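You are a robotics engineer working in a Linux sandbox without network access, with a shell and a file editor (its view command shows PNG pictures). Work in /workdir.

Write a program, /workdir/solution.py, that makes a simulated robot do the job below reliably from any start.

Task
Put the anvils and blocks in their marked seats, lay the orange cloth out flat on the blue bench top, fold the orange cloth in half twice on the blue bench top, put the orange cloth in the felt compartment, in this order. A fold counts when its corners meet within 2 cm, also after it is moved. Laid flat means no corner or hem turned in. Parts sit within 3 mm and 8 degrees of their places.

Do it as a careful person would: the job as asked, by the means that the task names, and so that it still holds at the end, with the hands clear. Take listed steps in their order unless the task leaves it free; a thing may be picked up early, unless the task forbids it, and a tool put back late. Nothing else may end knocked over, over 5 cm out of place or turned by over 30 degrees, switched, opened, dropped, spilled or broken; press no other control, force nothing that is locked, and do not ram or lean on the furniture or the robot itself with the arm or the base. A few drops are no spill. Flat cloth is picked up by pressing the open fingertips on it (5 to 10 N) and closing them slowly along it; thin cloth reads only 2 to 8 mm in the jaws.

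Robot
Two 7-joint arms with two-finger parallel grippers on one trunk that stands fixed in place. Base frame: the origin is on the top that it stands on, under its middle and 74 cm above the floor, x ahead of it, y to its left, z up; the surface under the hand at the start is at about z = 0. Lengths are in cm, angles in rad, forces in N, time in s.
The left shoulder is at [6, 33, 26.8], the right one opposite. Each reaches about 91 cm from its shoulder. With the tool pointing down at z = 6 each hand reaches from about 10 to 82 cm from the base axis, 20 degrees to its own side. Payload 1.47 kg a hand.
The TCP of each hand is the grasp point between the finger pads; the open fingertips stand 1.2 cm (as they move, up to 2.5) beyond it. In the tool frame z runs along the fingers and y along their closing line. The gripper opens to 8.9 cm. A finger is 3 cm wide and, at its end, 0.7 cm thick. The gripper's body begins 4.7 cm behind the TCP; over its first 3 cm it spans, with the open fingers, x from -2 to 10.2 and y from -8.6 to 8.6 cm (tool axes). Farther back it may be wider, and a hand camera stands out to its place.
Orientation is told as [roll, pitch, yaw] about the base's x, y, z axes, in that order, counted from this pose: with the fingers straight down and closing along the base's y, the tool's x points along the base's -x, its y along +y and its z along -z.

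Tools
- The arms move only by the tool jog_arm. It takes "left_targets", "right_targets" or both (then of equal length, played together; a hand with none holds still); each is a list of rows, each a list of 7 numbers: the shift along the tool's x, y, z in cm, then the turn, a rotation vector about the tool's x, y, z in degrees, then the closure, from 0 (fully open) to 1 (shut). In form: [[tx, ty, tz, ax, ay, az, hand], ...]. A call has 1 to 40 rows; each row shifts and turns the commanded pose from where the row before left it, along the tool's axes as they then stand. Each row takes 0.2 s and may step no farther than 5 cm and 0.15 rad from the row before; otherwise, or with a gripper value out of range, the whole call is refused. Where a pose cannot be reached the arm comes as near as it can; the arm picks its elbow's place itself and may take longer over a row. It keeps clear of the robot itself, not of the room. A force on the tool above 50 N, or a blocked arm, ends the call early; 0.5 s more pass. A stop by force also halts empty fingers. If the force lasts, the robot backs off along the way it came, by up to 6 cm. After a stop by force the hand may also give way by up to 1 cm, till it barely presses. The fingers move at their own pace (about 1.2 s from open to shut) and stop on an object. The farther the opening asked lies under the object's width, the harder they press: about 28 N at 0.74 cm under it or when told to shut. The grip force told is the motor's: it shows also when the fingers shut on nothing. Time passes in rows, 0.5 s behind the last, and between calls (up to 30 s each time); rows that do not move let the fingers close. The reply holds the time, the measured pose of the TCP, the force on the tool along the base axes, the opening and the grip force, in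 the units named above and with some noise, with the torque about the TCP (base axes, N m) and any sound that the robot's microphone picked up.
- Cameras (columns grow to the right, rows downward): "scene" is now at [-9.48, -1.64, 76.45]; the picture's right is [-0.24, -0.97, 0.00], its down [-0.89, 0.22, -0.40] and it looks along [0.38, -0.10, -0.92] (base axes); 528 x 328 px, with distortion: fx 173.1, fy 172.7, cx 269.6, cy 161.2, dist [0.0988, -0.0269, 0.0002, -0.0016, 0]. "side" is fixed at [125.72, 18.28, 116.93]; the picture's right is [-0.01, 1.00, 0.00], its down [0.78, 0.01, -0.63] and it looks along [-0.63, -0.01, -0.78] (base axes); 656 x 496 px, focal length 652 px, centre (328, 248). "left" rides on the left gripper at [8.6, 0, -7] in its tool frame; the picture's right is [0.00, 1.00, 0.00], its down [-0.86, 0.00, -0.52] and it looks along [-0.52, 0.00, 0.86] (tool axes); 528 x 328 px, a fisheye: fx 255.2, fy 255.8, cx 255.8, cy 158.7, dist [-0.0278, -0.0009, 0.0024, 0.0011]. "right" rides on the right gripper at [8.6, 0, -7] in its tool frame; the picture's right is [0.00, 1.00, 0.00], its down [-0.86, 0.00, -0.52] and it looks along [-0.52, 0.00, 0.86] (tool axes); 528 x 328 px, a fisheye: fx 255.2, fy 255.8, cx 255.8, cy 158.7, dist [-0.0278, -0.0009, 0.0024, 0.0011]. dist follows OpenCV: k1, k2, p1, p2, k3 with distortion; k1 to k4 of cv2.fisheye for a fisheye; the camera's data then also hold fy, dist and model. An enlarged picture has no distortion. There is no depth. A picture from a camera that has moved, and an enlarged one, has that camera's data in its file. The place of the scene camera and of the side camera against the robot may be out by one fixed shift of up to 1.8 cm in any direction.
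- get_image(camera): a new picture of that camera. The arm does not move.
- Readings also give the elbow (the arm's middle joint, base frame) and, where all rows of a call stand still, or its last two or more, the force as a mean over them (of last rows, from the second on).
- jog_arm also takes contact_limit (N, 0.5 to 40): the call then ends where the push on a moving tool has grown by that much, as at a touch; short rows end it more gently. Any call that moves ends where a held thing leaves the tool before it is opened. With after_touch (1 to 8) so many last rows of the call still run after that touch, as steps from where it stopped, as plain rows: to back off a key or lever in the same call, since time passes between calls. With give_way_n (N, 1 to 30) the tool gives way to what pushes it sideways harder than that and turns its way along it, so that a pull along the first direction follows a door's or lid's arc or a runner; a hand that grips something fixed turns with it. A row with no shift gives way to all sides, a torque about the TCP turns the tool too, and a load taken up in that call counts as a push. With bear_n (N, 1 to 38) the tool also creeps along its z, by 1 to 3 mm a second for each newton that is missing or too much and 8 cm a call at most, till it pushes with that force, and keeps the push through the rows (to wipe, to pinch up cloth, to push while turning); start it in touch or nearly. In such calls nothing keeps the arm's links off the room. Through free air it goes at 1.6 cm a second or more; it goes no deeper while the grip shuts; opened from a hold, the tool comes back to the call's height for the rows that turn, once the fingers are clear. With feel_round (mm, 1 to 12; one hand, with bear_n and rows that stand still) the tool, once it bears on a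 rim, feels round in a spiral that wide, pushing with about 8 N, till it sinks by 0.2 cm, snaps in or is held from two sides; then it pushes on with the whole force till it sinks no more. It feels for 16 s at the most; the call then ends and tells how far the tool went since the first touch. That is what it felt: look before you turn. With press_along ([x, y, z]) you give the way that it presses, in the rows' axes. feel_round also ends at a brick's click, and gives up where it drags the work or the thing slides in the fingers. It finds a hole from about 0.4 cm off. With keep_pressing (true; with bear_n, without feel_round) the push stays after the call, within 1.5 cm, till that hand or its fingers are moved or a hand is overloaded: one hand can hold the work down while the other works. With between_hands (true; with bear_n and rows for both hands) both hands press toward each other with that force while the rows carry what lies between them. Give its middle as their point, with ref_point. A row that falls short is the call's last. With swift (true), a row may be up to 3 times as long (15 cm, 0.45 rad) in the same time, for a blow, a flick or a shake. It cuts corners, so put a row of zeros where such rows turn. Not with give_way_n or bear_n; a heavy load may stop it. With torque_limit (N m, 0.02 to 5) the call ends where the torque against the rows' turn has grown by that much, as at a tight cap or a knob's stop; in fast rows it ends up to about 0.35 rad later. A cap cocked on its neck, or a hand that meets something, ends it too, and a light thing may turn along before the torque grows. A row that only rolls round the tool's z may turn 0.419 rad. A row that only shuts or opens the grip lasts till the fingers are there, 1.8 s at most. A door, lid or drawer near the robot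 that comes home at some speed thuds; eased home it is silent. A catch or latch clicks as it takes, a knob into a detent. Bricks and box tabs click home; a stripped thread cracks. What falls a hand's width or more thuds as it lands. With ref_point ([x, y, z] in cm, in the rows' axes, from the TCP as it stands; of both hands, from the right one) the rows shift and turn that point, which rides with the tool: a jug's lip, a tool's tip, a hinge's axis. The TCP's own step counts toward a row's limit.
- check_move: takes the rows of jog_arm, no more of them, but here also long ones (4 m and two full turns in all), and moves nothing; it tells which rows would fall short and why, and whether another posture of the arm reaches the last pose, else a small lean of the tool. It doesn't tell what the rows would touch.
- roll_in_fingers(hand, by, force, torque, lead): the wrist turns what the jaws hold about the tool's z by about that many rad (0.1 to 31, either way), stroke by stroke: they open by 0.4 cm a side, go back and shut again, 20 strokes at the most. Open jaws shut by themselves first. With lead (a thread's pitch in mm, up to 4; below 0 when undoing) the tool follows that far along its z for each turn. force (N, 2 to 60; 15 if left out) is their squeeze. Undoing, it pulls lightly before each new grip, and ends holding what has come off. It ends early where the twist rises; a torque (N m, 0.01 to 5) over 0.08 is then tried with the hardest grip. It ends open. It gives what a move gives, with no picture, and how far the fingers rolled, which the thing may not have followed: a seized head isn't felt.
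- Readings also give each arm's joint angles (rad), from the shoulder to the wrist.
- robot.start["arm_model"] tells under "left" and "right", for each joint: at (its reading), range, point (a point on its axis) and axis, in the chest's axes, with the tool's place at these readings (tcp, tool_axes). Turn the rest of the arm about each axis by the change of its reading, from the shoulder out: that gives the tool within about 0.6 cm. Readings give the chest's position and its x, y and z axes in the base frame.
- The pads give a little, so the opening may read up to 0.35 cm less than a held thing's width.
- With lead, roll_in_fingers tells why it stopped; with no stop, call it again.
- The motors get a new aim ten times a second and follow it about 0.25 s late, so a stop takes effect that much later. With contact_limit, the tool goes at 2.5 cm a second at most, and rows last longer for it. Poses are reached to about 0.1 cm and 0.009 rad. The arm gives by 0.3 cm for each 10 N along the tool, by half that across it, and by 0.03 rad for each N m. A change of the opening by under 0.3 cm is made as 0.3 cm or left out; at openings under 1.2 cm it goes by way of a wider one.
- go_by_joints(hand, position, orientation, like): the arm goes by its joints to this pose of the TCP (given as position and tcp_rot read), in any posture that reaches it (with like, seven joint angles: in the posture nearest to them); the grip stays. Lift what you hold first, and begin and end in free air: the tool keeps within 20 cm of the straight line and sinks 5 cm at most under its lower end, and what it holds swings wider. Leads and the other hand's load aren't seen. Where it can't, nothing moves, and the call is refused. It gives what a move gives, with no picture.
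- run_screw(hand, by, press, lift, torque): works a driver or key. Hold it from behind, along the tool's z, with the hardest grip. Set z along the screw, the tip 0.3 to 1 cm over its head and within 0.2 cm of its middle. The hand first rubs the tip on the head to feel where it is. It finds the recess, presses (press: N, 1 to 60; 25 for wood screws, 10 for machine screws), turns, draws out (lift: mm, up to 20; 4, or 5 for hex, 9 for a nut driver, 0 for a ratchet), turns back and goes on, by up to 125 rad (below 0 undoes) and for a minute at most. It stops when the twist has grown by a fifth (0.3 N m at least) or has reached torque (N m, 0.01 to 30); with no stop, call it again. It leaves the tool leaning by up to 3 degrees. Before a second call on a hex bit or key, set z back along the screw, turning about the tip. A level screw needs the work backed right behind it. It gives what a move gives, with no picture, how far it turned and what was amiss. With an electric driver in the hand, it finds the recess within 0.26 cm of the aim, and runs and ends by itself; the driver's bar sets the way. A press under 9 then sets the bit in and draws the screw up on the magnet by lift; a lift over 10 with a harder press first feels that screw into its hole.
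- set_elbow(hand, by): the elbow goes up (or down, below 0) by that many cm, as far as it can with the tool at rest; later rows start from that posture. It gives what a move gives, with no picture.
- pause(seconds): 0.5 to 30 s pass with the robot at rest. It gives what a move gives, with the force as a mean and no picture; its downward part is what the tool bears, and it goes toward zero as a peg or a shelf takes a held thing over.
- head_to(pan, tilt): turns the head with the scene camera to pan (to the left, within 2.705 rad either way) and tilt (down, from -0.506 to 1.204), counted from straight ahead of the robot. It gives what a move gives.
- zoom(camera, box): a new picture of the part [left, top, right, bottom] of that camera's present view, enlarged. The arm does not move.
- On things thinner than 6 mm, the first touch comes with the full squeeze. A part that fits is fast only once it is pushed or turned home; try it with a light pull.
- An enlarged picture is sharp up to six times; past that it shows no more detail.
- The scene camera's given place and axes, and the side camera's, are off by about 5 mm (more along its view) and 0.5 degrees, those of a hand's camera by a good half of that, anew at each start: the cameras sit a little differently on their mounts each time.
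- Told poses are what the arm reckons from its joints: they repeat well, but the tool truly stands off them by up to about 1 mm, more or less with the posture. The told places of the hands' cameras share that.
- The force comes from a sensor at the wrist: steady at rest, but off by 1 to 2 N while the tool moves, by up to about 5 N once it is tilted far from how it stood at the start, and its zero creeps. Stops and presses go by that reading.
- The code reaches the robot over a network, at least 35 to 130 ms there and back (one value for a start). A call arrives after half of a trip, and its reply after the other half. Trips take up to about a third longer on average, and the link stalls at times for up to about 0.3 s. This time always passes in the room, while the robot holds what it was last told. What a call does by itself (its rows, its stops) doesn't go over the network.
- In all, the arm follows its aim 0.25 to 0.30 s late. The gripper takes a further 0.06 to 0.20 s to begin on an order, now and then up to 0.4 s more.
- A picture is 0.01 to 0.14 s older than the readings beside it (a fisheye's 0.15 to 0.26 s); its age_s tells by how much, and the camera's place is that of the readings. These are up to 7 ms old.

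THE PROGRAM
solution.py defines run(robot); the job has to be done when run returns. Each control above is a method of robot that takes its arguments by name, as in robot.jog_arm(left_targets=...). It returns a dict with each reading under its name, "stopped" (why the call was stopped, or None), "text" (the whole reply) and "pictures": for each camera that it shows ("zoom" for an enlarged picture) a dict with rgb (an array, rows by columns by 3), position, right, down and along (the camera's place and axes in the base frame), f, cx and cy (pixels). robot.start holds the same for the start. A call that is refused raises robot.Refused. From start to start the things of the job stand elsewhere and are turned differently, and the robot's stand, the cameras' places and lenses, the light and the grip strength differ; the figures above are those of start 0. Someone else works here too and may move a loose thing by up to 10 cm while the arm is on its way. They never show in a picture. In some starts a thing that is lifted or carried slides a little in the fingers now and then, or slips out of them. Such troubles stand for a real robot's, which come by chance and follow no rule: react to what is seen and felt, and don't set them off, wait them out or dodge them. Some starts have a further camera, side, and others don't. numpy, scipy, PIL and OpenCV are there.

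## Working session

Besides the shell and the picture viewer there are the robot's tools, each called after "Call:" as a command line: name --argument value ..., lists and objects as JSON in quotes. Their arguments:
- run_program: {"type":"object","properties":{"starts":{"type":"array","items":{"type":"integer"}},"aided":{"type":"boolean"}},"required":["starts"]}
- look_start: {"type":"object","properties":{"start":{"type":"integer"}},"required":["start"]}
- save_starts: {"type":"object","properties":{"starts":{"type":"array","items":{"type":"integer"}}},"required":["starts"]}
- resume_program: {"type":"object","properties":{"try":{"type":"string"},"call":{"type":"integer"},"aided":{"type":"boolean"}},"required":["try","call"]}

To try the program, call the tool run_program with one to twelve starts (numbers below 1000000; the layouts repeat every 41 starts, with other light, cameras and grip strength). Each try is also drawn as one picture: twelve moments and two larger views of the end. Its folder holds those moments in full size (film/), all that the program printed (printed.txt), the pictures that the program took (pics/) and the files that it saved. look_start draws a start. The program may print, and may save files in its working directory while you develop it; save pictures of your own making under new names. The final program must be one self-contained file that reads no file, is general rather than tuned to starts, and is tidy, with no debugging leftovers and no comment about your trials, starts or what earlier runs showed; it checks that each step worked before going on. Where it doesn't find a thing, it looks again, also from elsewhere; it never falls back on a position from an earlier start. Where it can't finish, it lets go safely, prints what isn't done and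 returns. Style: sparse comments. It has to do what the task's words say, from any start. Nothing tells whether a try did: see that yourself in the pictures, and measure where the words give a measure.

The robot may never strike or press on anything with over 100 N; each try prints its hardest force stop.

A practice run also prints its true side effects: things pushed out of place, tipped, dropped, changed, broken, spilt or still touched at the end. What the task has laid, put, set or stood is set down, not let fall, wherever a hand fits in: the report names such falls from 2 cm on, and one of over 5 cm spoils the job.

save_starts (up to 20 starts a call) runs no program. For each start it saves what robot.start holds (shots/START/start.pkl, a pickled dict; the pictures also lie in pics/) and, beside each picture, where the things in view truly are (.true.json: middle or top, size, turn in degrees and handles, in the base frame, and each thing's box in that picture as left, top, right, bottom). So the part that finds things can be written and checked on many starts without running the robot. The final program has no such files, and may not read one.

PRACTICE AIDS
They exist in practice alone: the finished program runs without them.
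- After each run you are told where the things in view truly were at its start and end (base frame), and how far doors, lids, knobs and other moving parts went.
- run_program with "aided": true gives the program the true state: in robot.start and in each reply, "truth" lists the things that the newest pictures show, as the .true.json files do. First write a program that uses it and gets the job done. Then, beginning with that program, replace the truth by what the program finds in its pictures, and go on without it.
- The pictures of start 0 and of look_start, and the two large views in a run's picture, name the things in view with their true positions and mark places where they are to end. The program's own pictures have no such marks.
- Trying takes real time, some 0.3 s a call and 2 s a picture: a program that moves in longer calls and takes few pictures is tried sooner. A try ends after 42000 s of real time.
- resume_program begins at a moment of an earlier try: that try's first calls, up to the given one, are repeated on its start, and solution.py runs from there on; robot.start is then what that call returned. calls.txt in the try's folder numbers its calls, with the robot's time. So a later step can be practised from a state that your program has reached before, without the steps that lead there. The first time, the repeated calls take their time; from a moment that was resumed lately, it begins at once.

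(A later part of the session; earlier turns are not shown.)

View /workdir/pics/m.png

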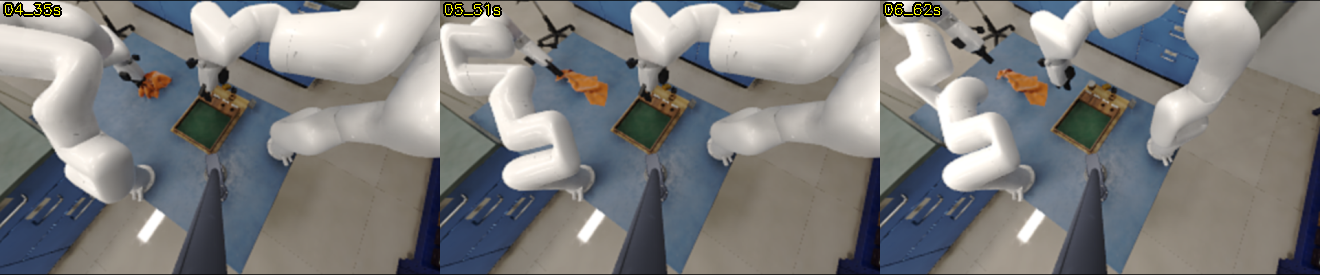

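```bash
cd /workdir; ls; wc -l src/*; cat build.sh
```

```text
__pycache__
a.txt
b.txt
build.sh
cal.pkl
dev.py
helds.py
looks.py
mock.py
mont.py
pics
runs
shots
solution.py
src
start0
t1.py
t2.py
t3.py
t4.py
t5.py
t6.py
tab.py
truths.py
  284 src/base.py
  249 src/cloth.py
   68 src/devhooks.py
   44 src/exp1.py
   21 src/exp2.py
  321 src/parts.py
   14 src/run_cloth.py
   10 src/run_parts.py
  168 src/shapes.py
  269 src/survey.py
  181 src/vision.py
 1629 total
#!/bin/bash
# usage: build.sh main-file [more modules]
cd /workdir/src
m=$1
C=""; [ -f cloth.py ] && C=cloth.py
cat base.py shapes.py vision.py survey.py parts.py $C devhooks.py $m.py > ../solution.py
python -m pyflakes ../solution.py 2>/dev/null || python -m py_compile ../solution.py
```

```bash
cd /workdir; cat src/base.py
```

```text
from itertools import combinations, product

import cv2
import numpy as np
from scipy import ndimage
from scipy.optimize import least_squares
from scipy.spatial.transform import Rotation

HANDS = ("left", "right")
OTHER = {"left": "right", "right": "left"}
SIDE = {"left": 1, "right": -1}
UP = np.array([0.0, 0.0, 1.0])
TOOL_DOWN = np.diag([-1.0, 1.0, -1.0])
CAMERA_AT = np.array([8.6, 0.0, -7.0])
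CAMERA_TILT = np.radians(31.1)
FULL_OPEN = 8.9


class Trouble(Exception):
    """A step did not work out."""


def unit(v):
    v = np.asarray(v, float)
    return v / np.maximum(np.linalg.norm(v, axis=-1, keepdims=True), 1e-12)


def norm(v):
    return np.linalg.norm(v, axis=-1)


def turn(rotvec):
    return Rotation.from_rotvec(rotvec).as_matrix()


def rotvec(R):
    return Rotation.from_matrix(R).as_rotvec()


def heading(v):
    return np.arctan2(v[1], v[0])


def level(angle):
    return np.array([np.cos(angle), np.sin(angle), 0.0])


def wrap(angle):
    return (angle + np.pi) % (2 * np.pi) - np.pi


def at_height(p, z):
    return np.array([p[0], p[1], z], float)


class Pose:
    def __init__(self, p=(0, 0, 0), R=np.eye(3)):
        self.p, self.R = np.array(p, float), np.array(R, float)

    def __call__(self, points):
        return np.asarray(points, float) @ self.R.T + self.p

    def __matmul__(self, other):
        return Pose(self(other.p), self.R @ other.R)

    def inv(self):
        return Pose(-self.R.T @ self.p, self.R.T)

    def shifted(self, by):
        return Pose(self.p + by, self.R)


def tip_reach(width):
    """How far the fingertips stand beyond the TCP; they swing on 5.5 cm links."""
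    return np.sqrt(5.5 ** 2 - (3.55 - (FULL_OPEN - width) / 2) ** 2) - 3.0


def tool_axes(yaw, lean=(0, 0, 0)):
    """Tool turned by yaw, with its fingers leaning from straight down toward the level vector lean (rad)."""
    return turn(np.cross(lean, UP)) @ turn(UP * yaw) @ TOOL_DOWN


def tool_yaw(R):
    return np.arctan2(-R[1, 0] - R[0, 1], R[1, 1] - R[0, 0])


def tool_lean(R):
    return unit(at_height(R[:, 2], 0)) * (np.pi - tilt_of(R))


def tilt_of(R):
    return np.arccos(np.clip(R[2, 2], -1, 1))


class View:
    """A picture with its camera."""

    def __init__(self, picture, mount=Pose(), fingers=()):
        self.rgb, self.fingers, self.tone = picture["rgb"], fingers, None
        axes = np.array([picture["right"], picture["down"], picture["along"]], float).T
        self.told = Pose(picture["position"], Rotation.from_matrix(axes).as_matrix())
        self.pose = self.told @ mount
        self.f = np.array([picture["f"], picture.get("fy", picture["f"])], float)
        self.centre = np.array([picture["cx"], picture["cy"]], float)
        self.size = np.array(self.rgb.shape[1::-1])
        self.lens = None
        if picture.get("model"):
            k = picture["dist"]
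            if picture["model"] == "fisheye":
                a = np.linspace(0, 1.5, 400)
                self.lens = np.tan(a), a * (1 + k[0] * a ** 2 + k[1] * a ** 4 + k[2] * a ** 6 + k[3] * a ** 8)
            else:
                r = np.linspace(0, 1.9, 400)
                self.lens = r, np.maximum.accumulate(r * (1 + k[0] * r ** 2 + k[1] * r ** 4 + k[4] * r ** 6))

    def project(self, points):
        q = (np.asarray(points, float) - self.pose.p) @ self.pose.R
        xy = q[..., :2] / np.maximum(q[..., 2:], 1e-3)
        if self.lens:
            r = np.maximum(norm(xy), 1e-9)
            xy = xy * (np.interp(r, *self.lens, right=50) / r)[..., None]
        return xy * self.f + self.centre

    def rays(self, pixels):
        xy = (np.asarray(pixels, float) - self.centre) / self.f
        if self.lens:
            r = np.maximum(norm(xy), 1e-9)
            xy = xy * (np.interp(r, *self.lens[::-1]) / r)[..., None]
        return unit(np.concatenate([xy, np.ones_like(xy[..., :1])], -1) @ self.pose.R.T)

    def on_level(self, pixels, z):
        d = self.rays(pixels)
        return self.pose.p + d * (z - self.pose.p[2]) / np.minimum(d[..., 2:], -1e-3)

    def inside(self, pixels, margin=0):
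        return np.all((pixels >= margin) & (pixels <= self.size - 1 - margin), -1)


class Rig:
    """The two arms and their cameras, moved by poses in the base frame."""

    def __init__(self, robot):
        self.robot = robot
        self.state = dict(robot.start)
        self.opening = {h: self.width(h) if self.state[h + "_finger_force"] < 5 else 0.0 for h in HANDS}
        self.mount = {h: Pose() for h in (*HANDS, "scene", "side")}
        self.shoulder = {"left": np.array([6, 33, 26.8]), "right": np.array([6, -33, 26.8])}
        self.lens = {}

    def note(self, reply):
        self.state.update(reply)
        return reply

    def pose(self, hand):
        R = Rotation.from_euler("xyz", self.state[hand + "_tcp_rot"]).as_matrix() @ TOOL_DOWN
        return Pose(self.state[hand + "_position"], R)

    def width(self, hand):
        return self.state[hand + "_width"]

    def force(self, hand):
        return np.array(self.state[hand + "_ft_force"], float)

    def fingers(self):
        return [solid.placed(self.pose(h)) for h in HANDS for solid in gripper_solids(self.width(h))]

    def last_joint(self, hand):
        return self.state[hand + "_joint angles"][6] * SIDE[hand]

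    def wrist_turn(self, hand, pose):
        """The tool's yaw counted from the middle of the last joint's range."""
        return wrap(tool_yaw(pose.R) - heading(pose([0, 0, -25]) - self.shoulder[hand]) - np.pi)

    def path(self, hand, goals, step, swing, counts=None):
        """Poses from the present one through the goals, never turning the wrist through its stop."""
        start = self.pose(hand)
        twist = self.last_joint(hand) + wrap(self.wrist_turn(hand, start) - self.last_joint(hand))
        legs = []
        for i, goal in enumerate(goals):
            yaw0, lean0, lean1 = tool_yaw(start.R), tool_lean(start.R), tool_lean(goal.R)
            spin = wrap(tool_yaw(goal.R) - yaw0)
            change = self.wrist_turn(hand, goal) - twist
            if abs(spin) > 0.3 or norm(goal.p - start.p) > 15:
                spin = change + wrap(spin - change)
            twist += spin + wrap(change - spin)
            n = counts[i] if counts else int(max(1, np.ceil(norm(goal.p - start.p) / step),
                                                 np.ceil(np.hypot(spin, 1.3 * norm(lean1 - lean0)) / swing)))
            legs.append([Pose(start.p + (goal.p - start.p) * s, tool_axes(yaw0 + spin * s, lean0 + (lean1 - lean0) * s))
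                         for s in np.arange(1, n + 1) / n])
            start = goal
        return legs

    def rows(self, start, poses, openings):
        out = []
        for pose, opening in zip(poses, openings):
            step = start.inv() @ pose
            closure = float(np.clip(1 - opening / FULL_OPEN, 0, 1))
            out.append([*step.p.tolist(), *np.degrees(rotvec(step.R)).tolist(), closure])
            start = pose
        return out

    def move(self, goals, opening=None, step=4.0, swing=0.125, rest=0, **options):
        """Take each hand in goals through its poses, together; the openings change evenly on the way."""
        goals = {h: [g] if isinstance(g, Pose) else list(g) for h, g in goals.items()}
        counts = np.max([[len(leg) for leg in self.path(h, g, step, swing)] for h, g in goals.items()], 0).tolist()
        rows = {}
        for h, g in goals.items():
            poses = sum(self.path(h, g, step, swing, counts), [])
            end = self.opening[h] if opening is None else opening[h] if isinstance(opening, dict) else opening
            openings = np.linspace(self.opening[h], end, len(poses) + 1)[1:].tolist()
            rows[h] = self.rows(self.pose(h), poses + poses[-1:] * rest, openings + [end] * rest)
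            self.opening[h] = end
        for i in range(0, sum(counts) + rest, 40):
            reply = self.note(self.robot.jog_arm(**{h + "_targets": r[i:i + 40] for h, r in rows.items()}, **options))
            debug("jog", {h: self.pose(h).p for h in rows}, reply["stopped"], "SHORT" * ("out of reach" in reply["text"]))
            if reply["stopped"]:
                break
        return reply

    def route(self, hand, goal, height=16.0):
        """Up, across and down to the goal."""
        ends = self.pose(hand), goal
        return [Pose(at_height(end.p, max(end.p[2], height)), end.R) for end in ends] + [goal]

    def travel(self, hand, goal, opening=None):
        reply = self.move({hand: self.route(hand, goal)}, opening, rest=2)
        if reply["stopped"]:
            raise Trouble(f"the {hand} hand was stopped on its way")

    def park(self, hand):
        outward = 0.7 * SIDE[hand]
        place = self.shoulder[hand] + 30 * level(outward) + 2 * UP
        if norm(self.pose(hand).p - place) > 3:
            self.travel(hand, Pose(place, tool_axes(outward + np.pi + np.clip(self.last_joint(hand), -2.4, 2.4))))

    def reaches(self, hand, goals):
        poses = sum(self.path(hand, goals, 12.0, 0.5), [])
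        try:
            reply = self.robot.check_move(**{hand + "_targets": self.rows(self.pose(hand), poses, [4.0] * len(poses))})
        except self.robot.Refused as refusal:
            debug("refused", str(refusal))
            return False
        debug("check", reply["text"][:300])
        return "fall short" not in reply["text"]

    def grip(self, hands, opening, rows=1, rest=0, **options):
        hands = [hands] if isinstance(hands, str) else hands
        targets = {}
        for h in hands:
            openings = np.linspace(self.opening[h], opening, rows + 1)[1:].tolist() + [opening] * rest
            targets[h + "_targets"] = self.rows(Pose(), [Pose()] * len(openings), openings)
            self.opening[h] = opening
        return self.note(self.robot.jog_arm(**targets, **options))

    def picture(self, camera):
        picture = self.note(self.robot.get_image(camera=camera))["pictures"][camera]
        view = View(picture, self.mount[camera], self.fingers())
        if camera in HANDS:
            self.lens[camera] = View(picture)
            self.lens[camera].pose = self.pose(camera).inv() @ view.told
        return view

    def close_up(self, hand, point, radius):
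        """An enlarged picture of a ball round the point."""
        if hand not in self.lens:
            self.picture(hand)
        lens = self.lens[hand]
        q = self.pose(hand).inv()(point)
        half = min(lens.f[0] * np.arctan(radius / norm(q - lens.pose.p)), lens.size[1] / 2 - 1)
        middle = np.clip(lens.project(q), half, lens.size - 1 - half)
        box = np.round([*(middle - half), *(middle + half)]).astype(int).tolist()
        picture = self.note(self.robot.zoom(camera=hand, box=box))["pictures"]["zoom"]
        return View(picture, self.mount[hand], self.fingers())


def camera_pose(target, distance, yaw, slant=0.0):
    """Tool pose whose camera looks at target, heading yaw, slant rad up from straight down."""
    R = tool_axes(yaw, level(yaw) * (slant - CAMERA_TILT))
    sight = level(yaw) * np.sin(slant) - UP * np.cos(slant)
    return Pose(np.asarray(target) - sight * distance - R @ CAMERA_AT, R)


def tips_at(point, R, width=0.0):
    return Pose(np.asarray(point) - R[:, 2] * tip_reach(width), R)
```

```bash
cd /workdir; cat src/cloth.py
```

```text
CLOTH_SIDE = 28.0
V = dict(gape=4.0, inset=0.7, release="up", press=7.0, rows=8)


def cloth_mask(view, site):
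    """The cloth's pixels; against the wood of the case only its strong colour tells it apart."""
    hue, saturation, _ = colours(view.rgb)
    ground = view.on_level(pixel_grid(view.size)[::2, ::2], 0)
    wood = hidden(CASE.placed(site.case), view.pose.p, ground, 0.6).repeat(2, 0).repeat(2, 1)
    near = (site.bench.depth(ground) > -60).repeat(2, 0).repeat(2, 1)
    strong = ndimage.binary_opening((saturation > 0.7) & (hue < 38), iterations=5)
    return ndimage.binary_opening(is_orange(view.rgb) & near & (strong | ~wood), iterations=2)


class Outline:
    """The cloth's outline on the bench, anticlockwise in even steps."""

    STEP = 0.25

    def __init__(self, points):
        if cv2.contourArea(np.float32(points[:, :2]), True) < 0:
            points = points[::-1]
        points = ndimage.gaussian_filter1d(points, 1.5, 0, mode="wrap")
        way = np.cumsum(norm(points - np.roll(points, 1, 0)))
        marks = np.arange(0, way[-1], self.STEP)
        self.points = np.array([np.interp(marks, way, c, period=way[-1]) for c in points.T]).T
        self.area, self.middle = area(self.points), self.points.mean(0)
        self.marks = self.find_corners()

    def find_corners(self):
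        ahead, behind = np.roll(self.points, -8, 0) - self.points, self.points - np.roll(self.points, 8, 0)
        bend = wrap(heading(ahead.T) - heading(behind.T))
        return np.flatnonzero((bend == ndimage.maximum_filter1d(bend, 21, mode="wrap")) & (bend > 0.45))

    def stretch(self, first, last):
        return self.points[np.arange(first, first + (last - first) % len(self.points) + 1) % len(self.points)]

    def corner(self, mark):
        """The corner's place, the directions of the edges that leave it ahead and behind, and its angle."""
        near = self.points[(mark + np.array([3, 20, -3, -20])) % len(self.points)]
        ahead, behind = unit(near[1] - near[0]), unit(near[3] - near[2])
        return self.points[mark], ahead, behind, (heading(behind) - heading(ahead)) % (2 * np.pi)

    def quadrangle(self):
        """The four corners that span the most of the outline, and how far the outline strays from their sides."""
        if len(self.marks) < 4:
            return None, np.inf
        marks = max(combinations(self.marks, 4), key=lambda four: area(self.points[list(four)]))
        return self.points[list(marks)], max(self.waviness(marks[i - 1], marks[i]) for i in range(4))

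    def waviness(self, first, last):
        edge = self.stretch(first, last)
        return np.abs(np.cross(edge - edge[0], unit(edge[-1] - edge[0]))[:, 2]).max()


class Folding:
    """Spreads the cloth, folds it twice and lays it on the felt."""

    def __init__(self, site):
        self.site, self.rig = site, site.rig
        self.along, self.across = site.case.R[:, 0], site.case.R[:, 1]
        near = np.clip(site.case.inv()(self.rig.shoulder["right"])[0] + 57, 19, 25)
        self.middle = site.case([near + CLOTH_SIDE / 2, 3, 0])
        self.yaw = heading(-self.along)

    def tool(self, hand, tips, yaw, width=0.0, lean=(0, 0, 0)):
        """The tool's pose for a place of its fingertips; far from the shoulder it leans outward."""
        out = at_height(tips - self.rig.shoulder[hand], 0)
        excess = norm(out - 25 * np.asarray(lean)) - np.interp(tips[2], [5, 15, 30, 45], [70, 68, 60, 46])
        return tips_at(tips, tool_axes(yaw, lean + unit(out) * np.clip(excess / 25, 0, 0.6)), width)

    def stand_by(self):
        return self.tool("right", at_height(self.middle - 36 * self.along - 8 * self.across, 20), self.yaw)

    def look(self, middle, radius=26):
        rig = self.rig
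        yaw = heading(self.across)
        pose = camera_pose(at_height(middle, 0) - 12 * self.across, 47, yaw, -0.1)
        rig.move({"left": rig.route("left", pose, 12), "right": rig.route("right", self.stand_by(), 12)}, FULL_OPEN, step=4.8, swing=0.14, rest=1)
        view = rig.close_up("left", at_height(middle, 0), radius)
        found = blobs(cloth_mask(view, self.site))
        if not found:
            raise Trouble("the cloth was not found")
        outline = Outline(view.on_level(found[0], 0.2) * [1, 1, 0])
        debug("look", dict(keep=1, view=view, outline=outline.points, case=self.site.case), outline.area, outline.quadrangle()[1], cloth_truth(self))
        return outline

    def pinch(self, spots):
        """Each hand pinches the cloth at an edge point, closing along the inward direction given with it."""
        rig, gape = self.rig, V["gape"]
        middles, yaws = {}, {}
        for hand, (edge, inward, yaw) in spots.items():
            middles[hand], yaws[hand] = edge + inward * (V["inset"] + gape / 2), yaw

        def poses(z, width=gape):
            return {h: self.tool(h, middles[h] + UP * z + spots[h][1] * (gape - width) / 2, yaws[h], width) for h in spots}

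        rig.move({h: rig.route(h, pose, 12) for h, pose in poses(2.0).items()}, gape, step=4.8, swing=0.14)
        rig.move(poses(-0.05), step=0.6, rest=2)
        depth = {h: -0.05 - 0.03 * (V["press"] - rig.force(h)[2]) for h in spots}
        debug("pressed", {h: rig.force(h) for h in spots})
        widths = np.linspace(gape, 0, V["rows"] + 1)[1:]
        rig.move({h: poses(depth[h])[h] for h in spots})
        rig.move({h: [poses(depth[h], w)[h] for w in widths] for h in spots}, 0.0, rest=3)
        debug("pinched", {h: (rig.force(h), rig.width(h)) for h in spots})
        rig.move(poses(2.0, 0), step=1.0)
        for h in spots:
            debug("held", dict(keep=1, view=rig.close_up(h, rig.pose(h)([0, 0, 3]), 7.5)), rig.width(h), cloth_truth(self))
        return {h: spots[h][0] + spots[h][1] * (V["inset"] + gape) for h in spots}

    def carry(self, paths, step=3.0):
        reply = self.rig.move(paths, step=step, swing=0.14)
        debug("carried", {h: self.rig.width(h) for h in paths})
        if reply["stopped"] or min(self.rig.width(h) for h in paths) < 0.05:
            raise Trouble("the cloth is not in the fingers")

    def landing(self, hand, tips, yaw, forward):
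        if V["release"] == "lean":
            return self.tool(hand, tips + UP * 1.5 - forward * 0.4, yaw, lean=-0.6 * forward)
        return self.tool(hand, tips + UP * 0.8 - forward * 0.2, yaw)

    def release(self, hands, forward):
        rig = self.rig
        for h in hands:
            debug("held", dict(keep=1, view=rig.close_up(h, rig.pose(h)([0, 0, 3]), 7.5)), rig.width(h), cloth_truth(self))
        opening, way = {"up": (7.0, [(0, 5)]), "lean": (2.5, [(4, 1), (6, 5)]), "brush": (4.0, [(6, 0.5), (7, 5)])}[V["release"]]
        rig.grip(hands, opening, rows=3, rest=1)
        for h in hands[:1]:
            debug("held", dict(keep=1, view=rig.close_up(h, rig.pose(h)([0, 0, 3]), 7.5)), rig.width(h), cloth_truth(self))
        rig.move({h: [rig.pose(h).shifted(forward * a + UP * z) for a, z in way] for h in hands}, step=1.8)

    def easy_yaw(self, hand, point, closing):
        yaws = heading(closing) + np.array([-0.5, 0.5]) * np.pi
        return min(yaws, key=lambda yaw: abs(self.rig.wrist_turn(hand, Pose(point, tool_axes(yaw)))))

    def draw_out(self, outline):
        """Hang the cloth from one corner and lay it down along the bench, the opposite corner trailing."""
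        corners = [outline.corner(m) for m in outline.marks]
        corners = [c for c in corners if norm((c[0] - self.rig.shoulder["left"])[:2]) < 72]
        point, ahead, behind, angle = max(corners, key=lambda c: 0.1 * norm(c[0] - outline.middle) - abs(c[3] - np.pi / 2))
        inward = unit(ahead + behind)
        yaw = self.easy_yaw("left", point, inward)
        debug("draw out", self.site.case.inv()(point), np.degrees(angle))
        mouth = self.pinch({"left": (point, inward, yaw)})["left"]
        start = self.middle - self.along * (CLOTH_SIDE / 2 + 1)
        length = CLOTH_SIDE * np.sqrt(2) - V["inset"] - V["gape"]
        turned = min(heading(self.across) + np.array([0, np.pi]), key=lambda y: abs(wrap(y - heading(start + 18 * self.along - self.rig.shoulder["left"]) - np.pi)))
        self.carry({"left": [self.tool("left", mouth + UP * 15, yaw), self.tool("left", start + UP * (length + 5), turned)]}, 4.0)
        end = start + self.along * (length + 2)
        self.carry({"left": [self.tool("left", end + UP * 4 - 3 * self.along, turned), self.landing("left", end, turned, self.along)]})
        self.release(["left"], self.along)
        return start

    def hem_spots(self, right, left, inward):
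        along = unit(left - right)
        return {"right": (right + 1.7 * along, inward, heading(-along)), "left": (left - 1.7 * along, inward, heading(-along))}

    def best_hem(self, outline, trailing):
        best = None
        for a, b in product(outline.marks, repeat=2):
            first, last = outline.corner(a), outline.corner(b)
            length = norm(last[0] - first[0])
            if not 17 < length < CLOTH_SIDE + 2.5 or len(outline.stretch(a, b)) * outline.STEP > 1.25 * length:
                continue
            right, left = sorted((first[0], last[0]), key=lambda p: norm(p - self.rig.shoulder["right"]) - 0.3 * norm(p - self.rig.shoulder["left"]))
            if norm((right - self.rig.shoulder["right"])[:2]) > 68 or norm((left - self.rig.shoulder["left"])[:2]) > 71:
                continue
            merit = 0.1 * length - abs(first[3] - np.pi / 2) - abs(last[3] - np.pi / 2) - 0.3 * outline.waviness(a, b)
            merit -= 0.08 * norm((right + left) / 2 - trailing)
            if best is None or merit > best[0]:
                best = merit, right, left, np.cross(UP, unit(last[0] - first[0]))
        return best and best[1:]

    def spread_by(self, right, left, inward):
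        """Lift the cloth by both ends of a hem and lay it down across the bench."""
        debug("spread", self.site.case.inv()([right, left]), norm(left - right))
        spots = self.hem_spots(right, left, inward)
        mouths = self.pinch(spots)
        forward = self.across * np.sign(np.cross(left - right, inward)[2])
        half = norm(mouths["left"] - mouths["right"]) / 2
        drop = CLOTH_SIDE - V["inset"] - V["gape"]
        starts = {h: self.middle + SIDE[h] * half * self.along - forward * (CLOTH_SIDE / 2 + 4) for h in HANDS}
        self.carry({h: [self.tool(h, mouths[h] + UP * 14 + 4 * inward, spots[h][2]), self.tool(h, starts[h] + UP * (drop + 5), self.yaw)] for h in HANDS}, 4.0)
        ends = {h: starts[h] + forward * (drop + 4) for h in HANDS}
        self.carry({h: [self.tool(h, ends[h] + UP * 3.5 - 4 * forward, self.yaw), self.landing(h, ends[h], self.yaw, forward)] for h in HANDS})
        self.release(HANDS, forward)
        return self.middle - forward * CLOTH_SIDE / 2

    def spread(self):
        outline, trailing = self.look(self.middle + 6 * self.along - 7 * self.across), None
        for _ in range(6):
            corners, stray = outline.quadrangle()
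            if stray < 1.5 and outline.area > 0.9 * CLOTH_SIDE ** 2 and np.sort(norm((corners - self.rig.shoulder["right"])[:, :2]))[1] < 68:
                return corners
            hem = trailing is not None and self.best_hem(outline, trailing)
            try:
                trailing = self.spread_by(*hem) if hem else self.draw_out(outline)
            except Trouble as trouble:
                debug("TROUBLE", str(trouble))
                self.rig.grip(HANDS, 5.0)
            outline = self.look(self.middle + (0 if hem else 5) * self.along)
        raise Trouble("the cloth does not lie flat")

    def fold_over(self, spots, targets, layers):
        mouths = self.pinch(spots)
        paths = {}
        for h, (edge, inward, yaw) in spots.items():
            forward = unit(targets[h] - edge)
            end = targets[h] - forward * (V["inset"] + V["gape"]) + UP * 0.2 * layers
            rise = 0.42 * norm(end - mouths[h])
            paths[h] = [self.tool(h, mouths[h] + (end - mouths[h]) * s + UP * rise * z, yaw) for s, z in ((0.38, 1), (0.6, 1))]
            paths[h].append(self.landing(h, end, yaw, forward))
        self.carry(paths, 2.0)
        self.release(list(spots), forward)

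    def fold(self, corners):
        near_a, near_b, far_a, far_b = sorted(corners, key=lambda p: ((p - corners.mean(0)) @ self.along > 0, p @ self.across))
        spots = self.hem_spots(near_a, far_a, np.cross(UP, unit(far_a - near_a)))
        targets = self.hem_spots(near_b, far_b, None)
        self.fold_over(spots, {h: targets[h][0] for h in HANDS}, 1)
        corners, stray = self.look(corners.mean(0) + 7 * self.across, 20).quadrangle()
        near_a, near_b, far_a, far_b = sorted(corners, key=lambda p: ((p - corners.mean(0)) @ self.along > 0, p @ self.across))
        inward = unit(near_b - far_b)
        edge, target = far_b + unit(far_a - far_b) * 6, near_b + unit(near_a - near_b) * 6
        self.fold_over({"left": (edge, inward, self.easy_yaw("left", corners.mean(0), inward))}, {"left": target}, 2)
        return self.look(corners.mean(0) - 7 * self.along, 15).quadrangle()[0]

    def stow(self, corners):
        near_a, near_b, far_a, far_b = sorted(corners, key=lambda p: ((p - corners.mean(0)) @ self.along > 0, p @ self.across))
        inward = np.cross(unit(near_b - near_a), UP)
        edge = near_b + unit(near_a - near_b) * 5.5
        yaw = self.easy_yaw("left", edge, inward)
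        mouth = self.pinch({"left": (edge, inward, yaw)})["left"]
        felt, forward = self.site.case(FELT), -self.along
        turned = self.easy_yaw("left", felt, forward)
        drop = CLOTH_SIDE / 2 - V["inset"] - V["gape"]
        start = felt - forward * 7
        self.carry({"left": [self.tool("left", mouth + 6 * inward + UP * (drop + 2), yaw), self.tool("left", mouth + 4 * inward + UP * (drop + 9), turned),
                             self.tool("left", start + UP * (drop + 7), turned)]})
        self.carry({"left": [self.tool("left", start + UP * (drop + 1.5), turned), self.landing("left", start + forward * drop + UP * 0.5, turned, forward)]}, 2.0)
        self.release(["left"], forward)
        self.rig.park("right")
        self.rig.travel("left", camera_pose(felt - 6 * self.across, 35, heading(self.across), 0), FULL_OPEN)
        debug("look", dict(keep=1, view=self.rig.close_up("left", felt, 14), outline=None, case=self.site.case), cloth_truth(self))

    def run(self):
        self.stow(self.fold(self.spread()))
```

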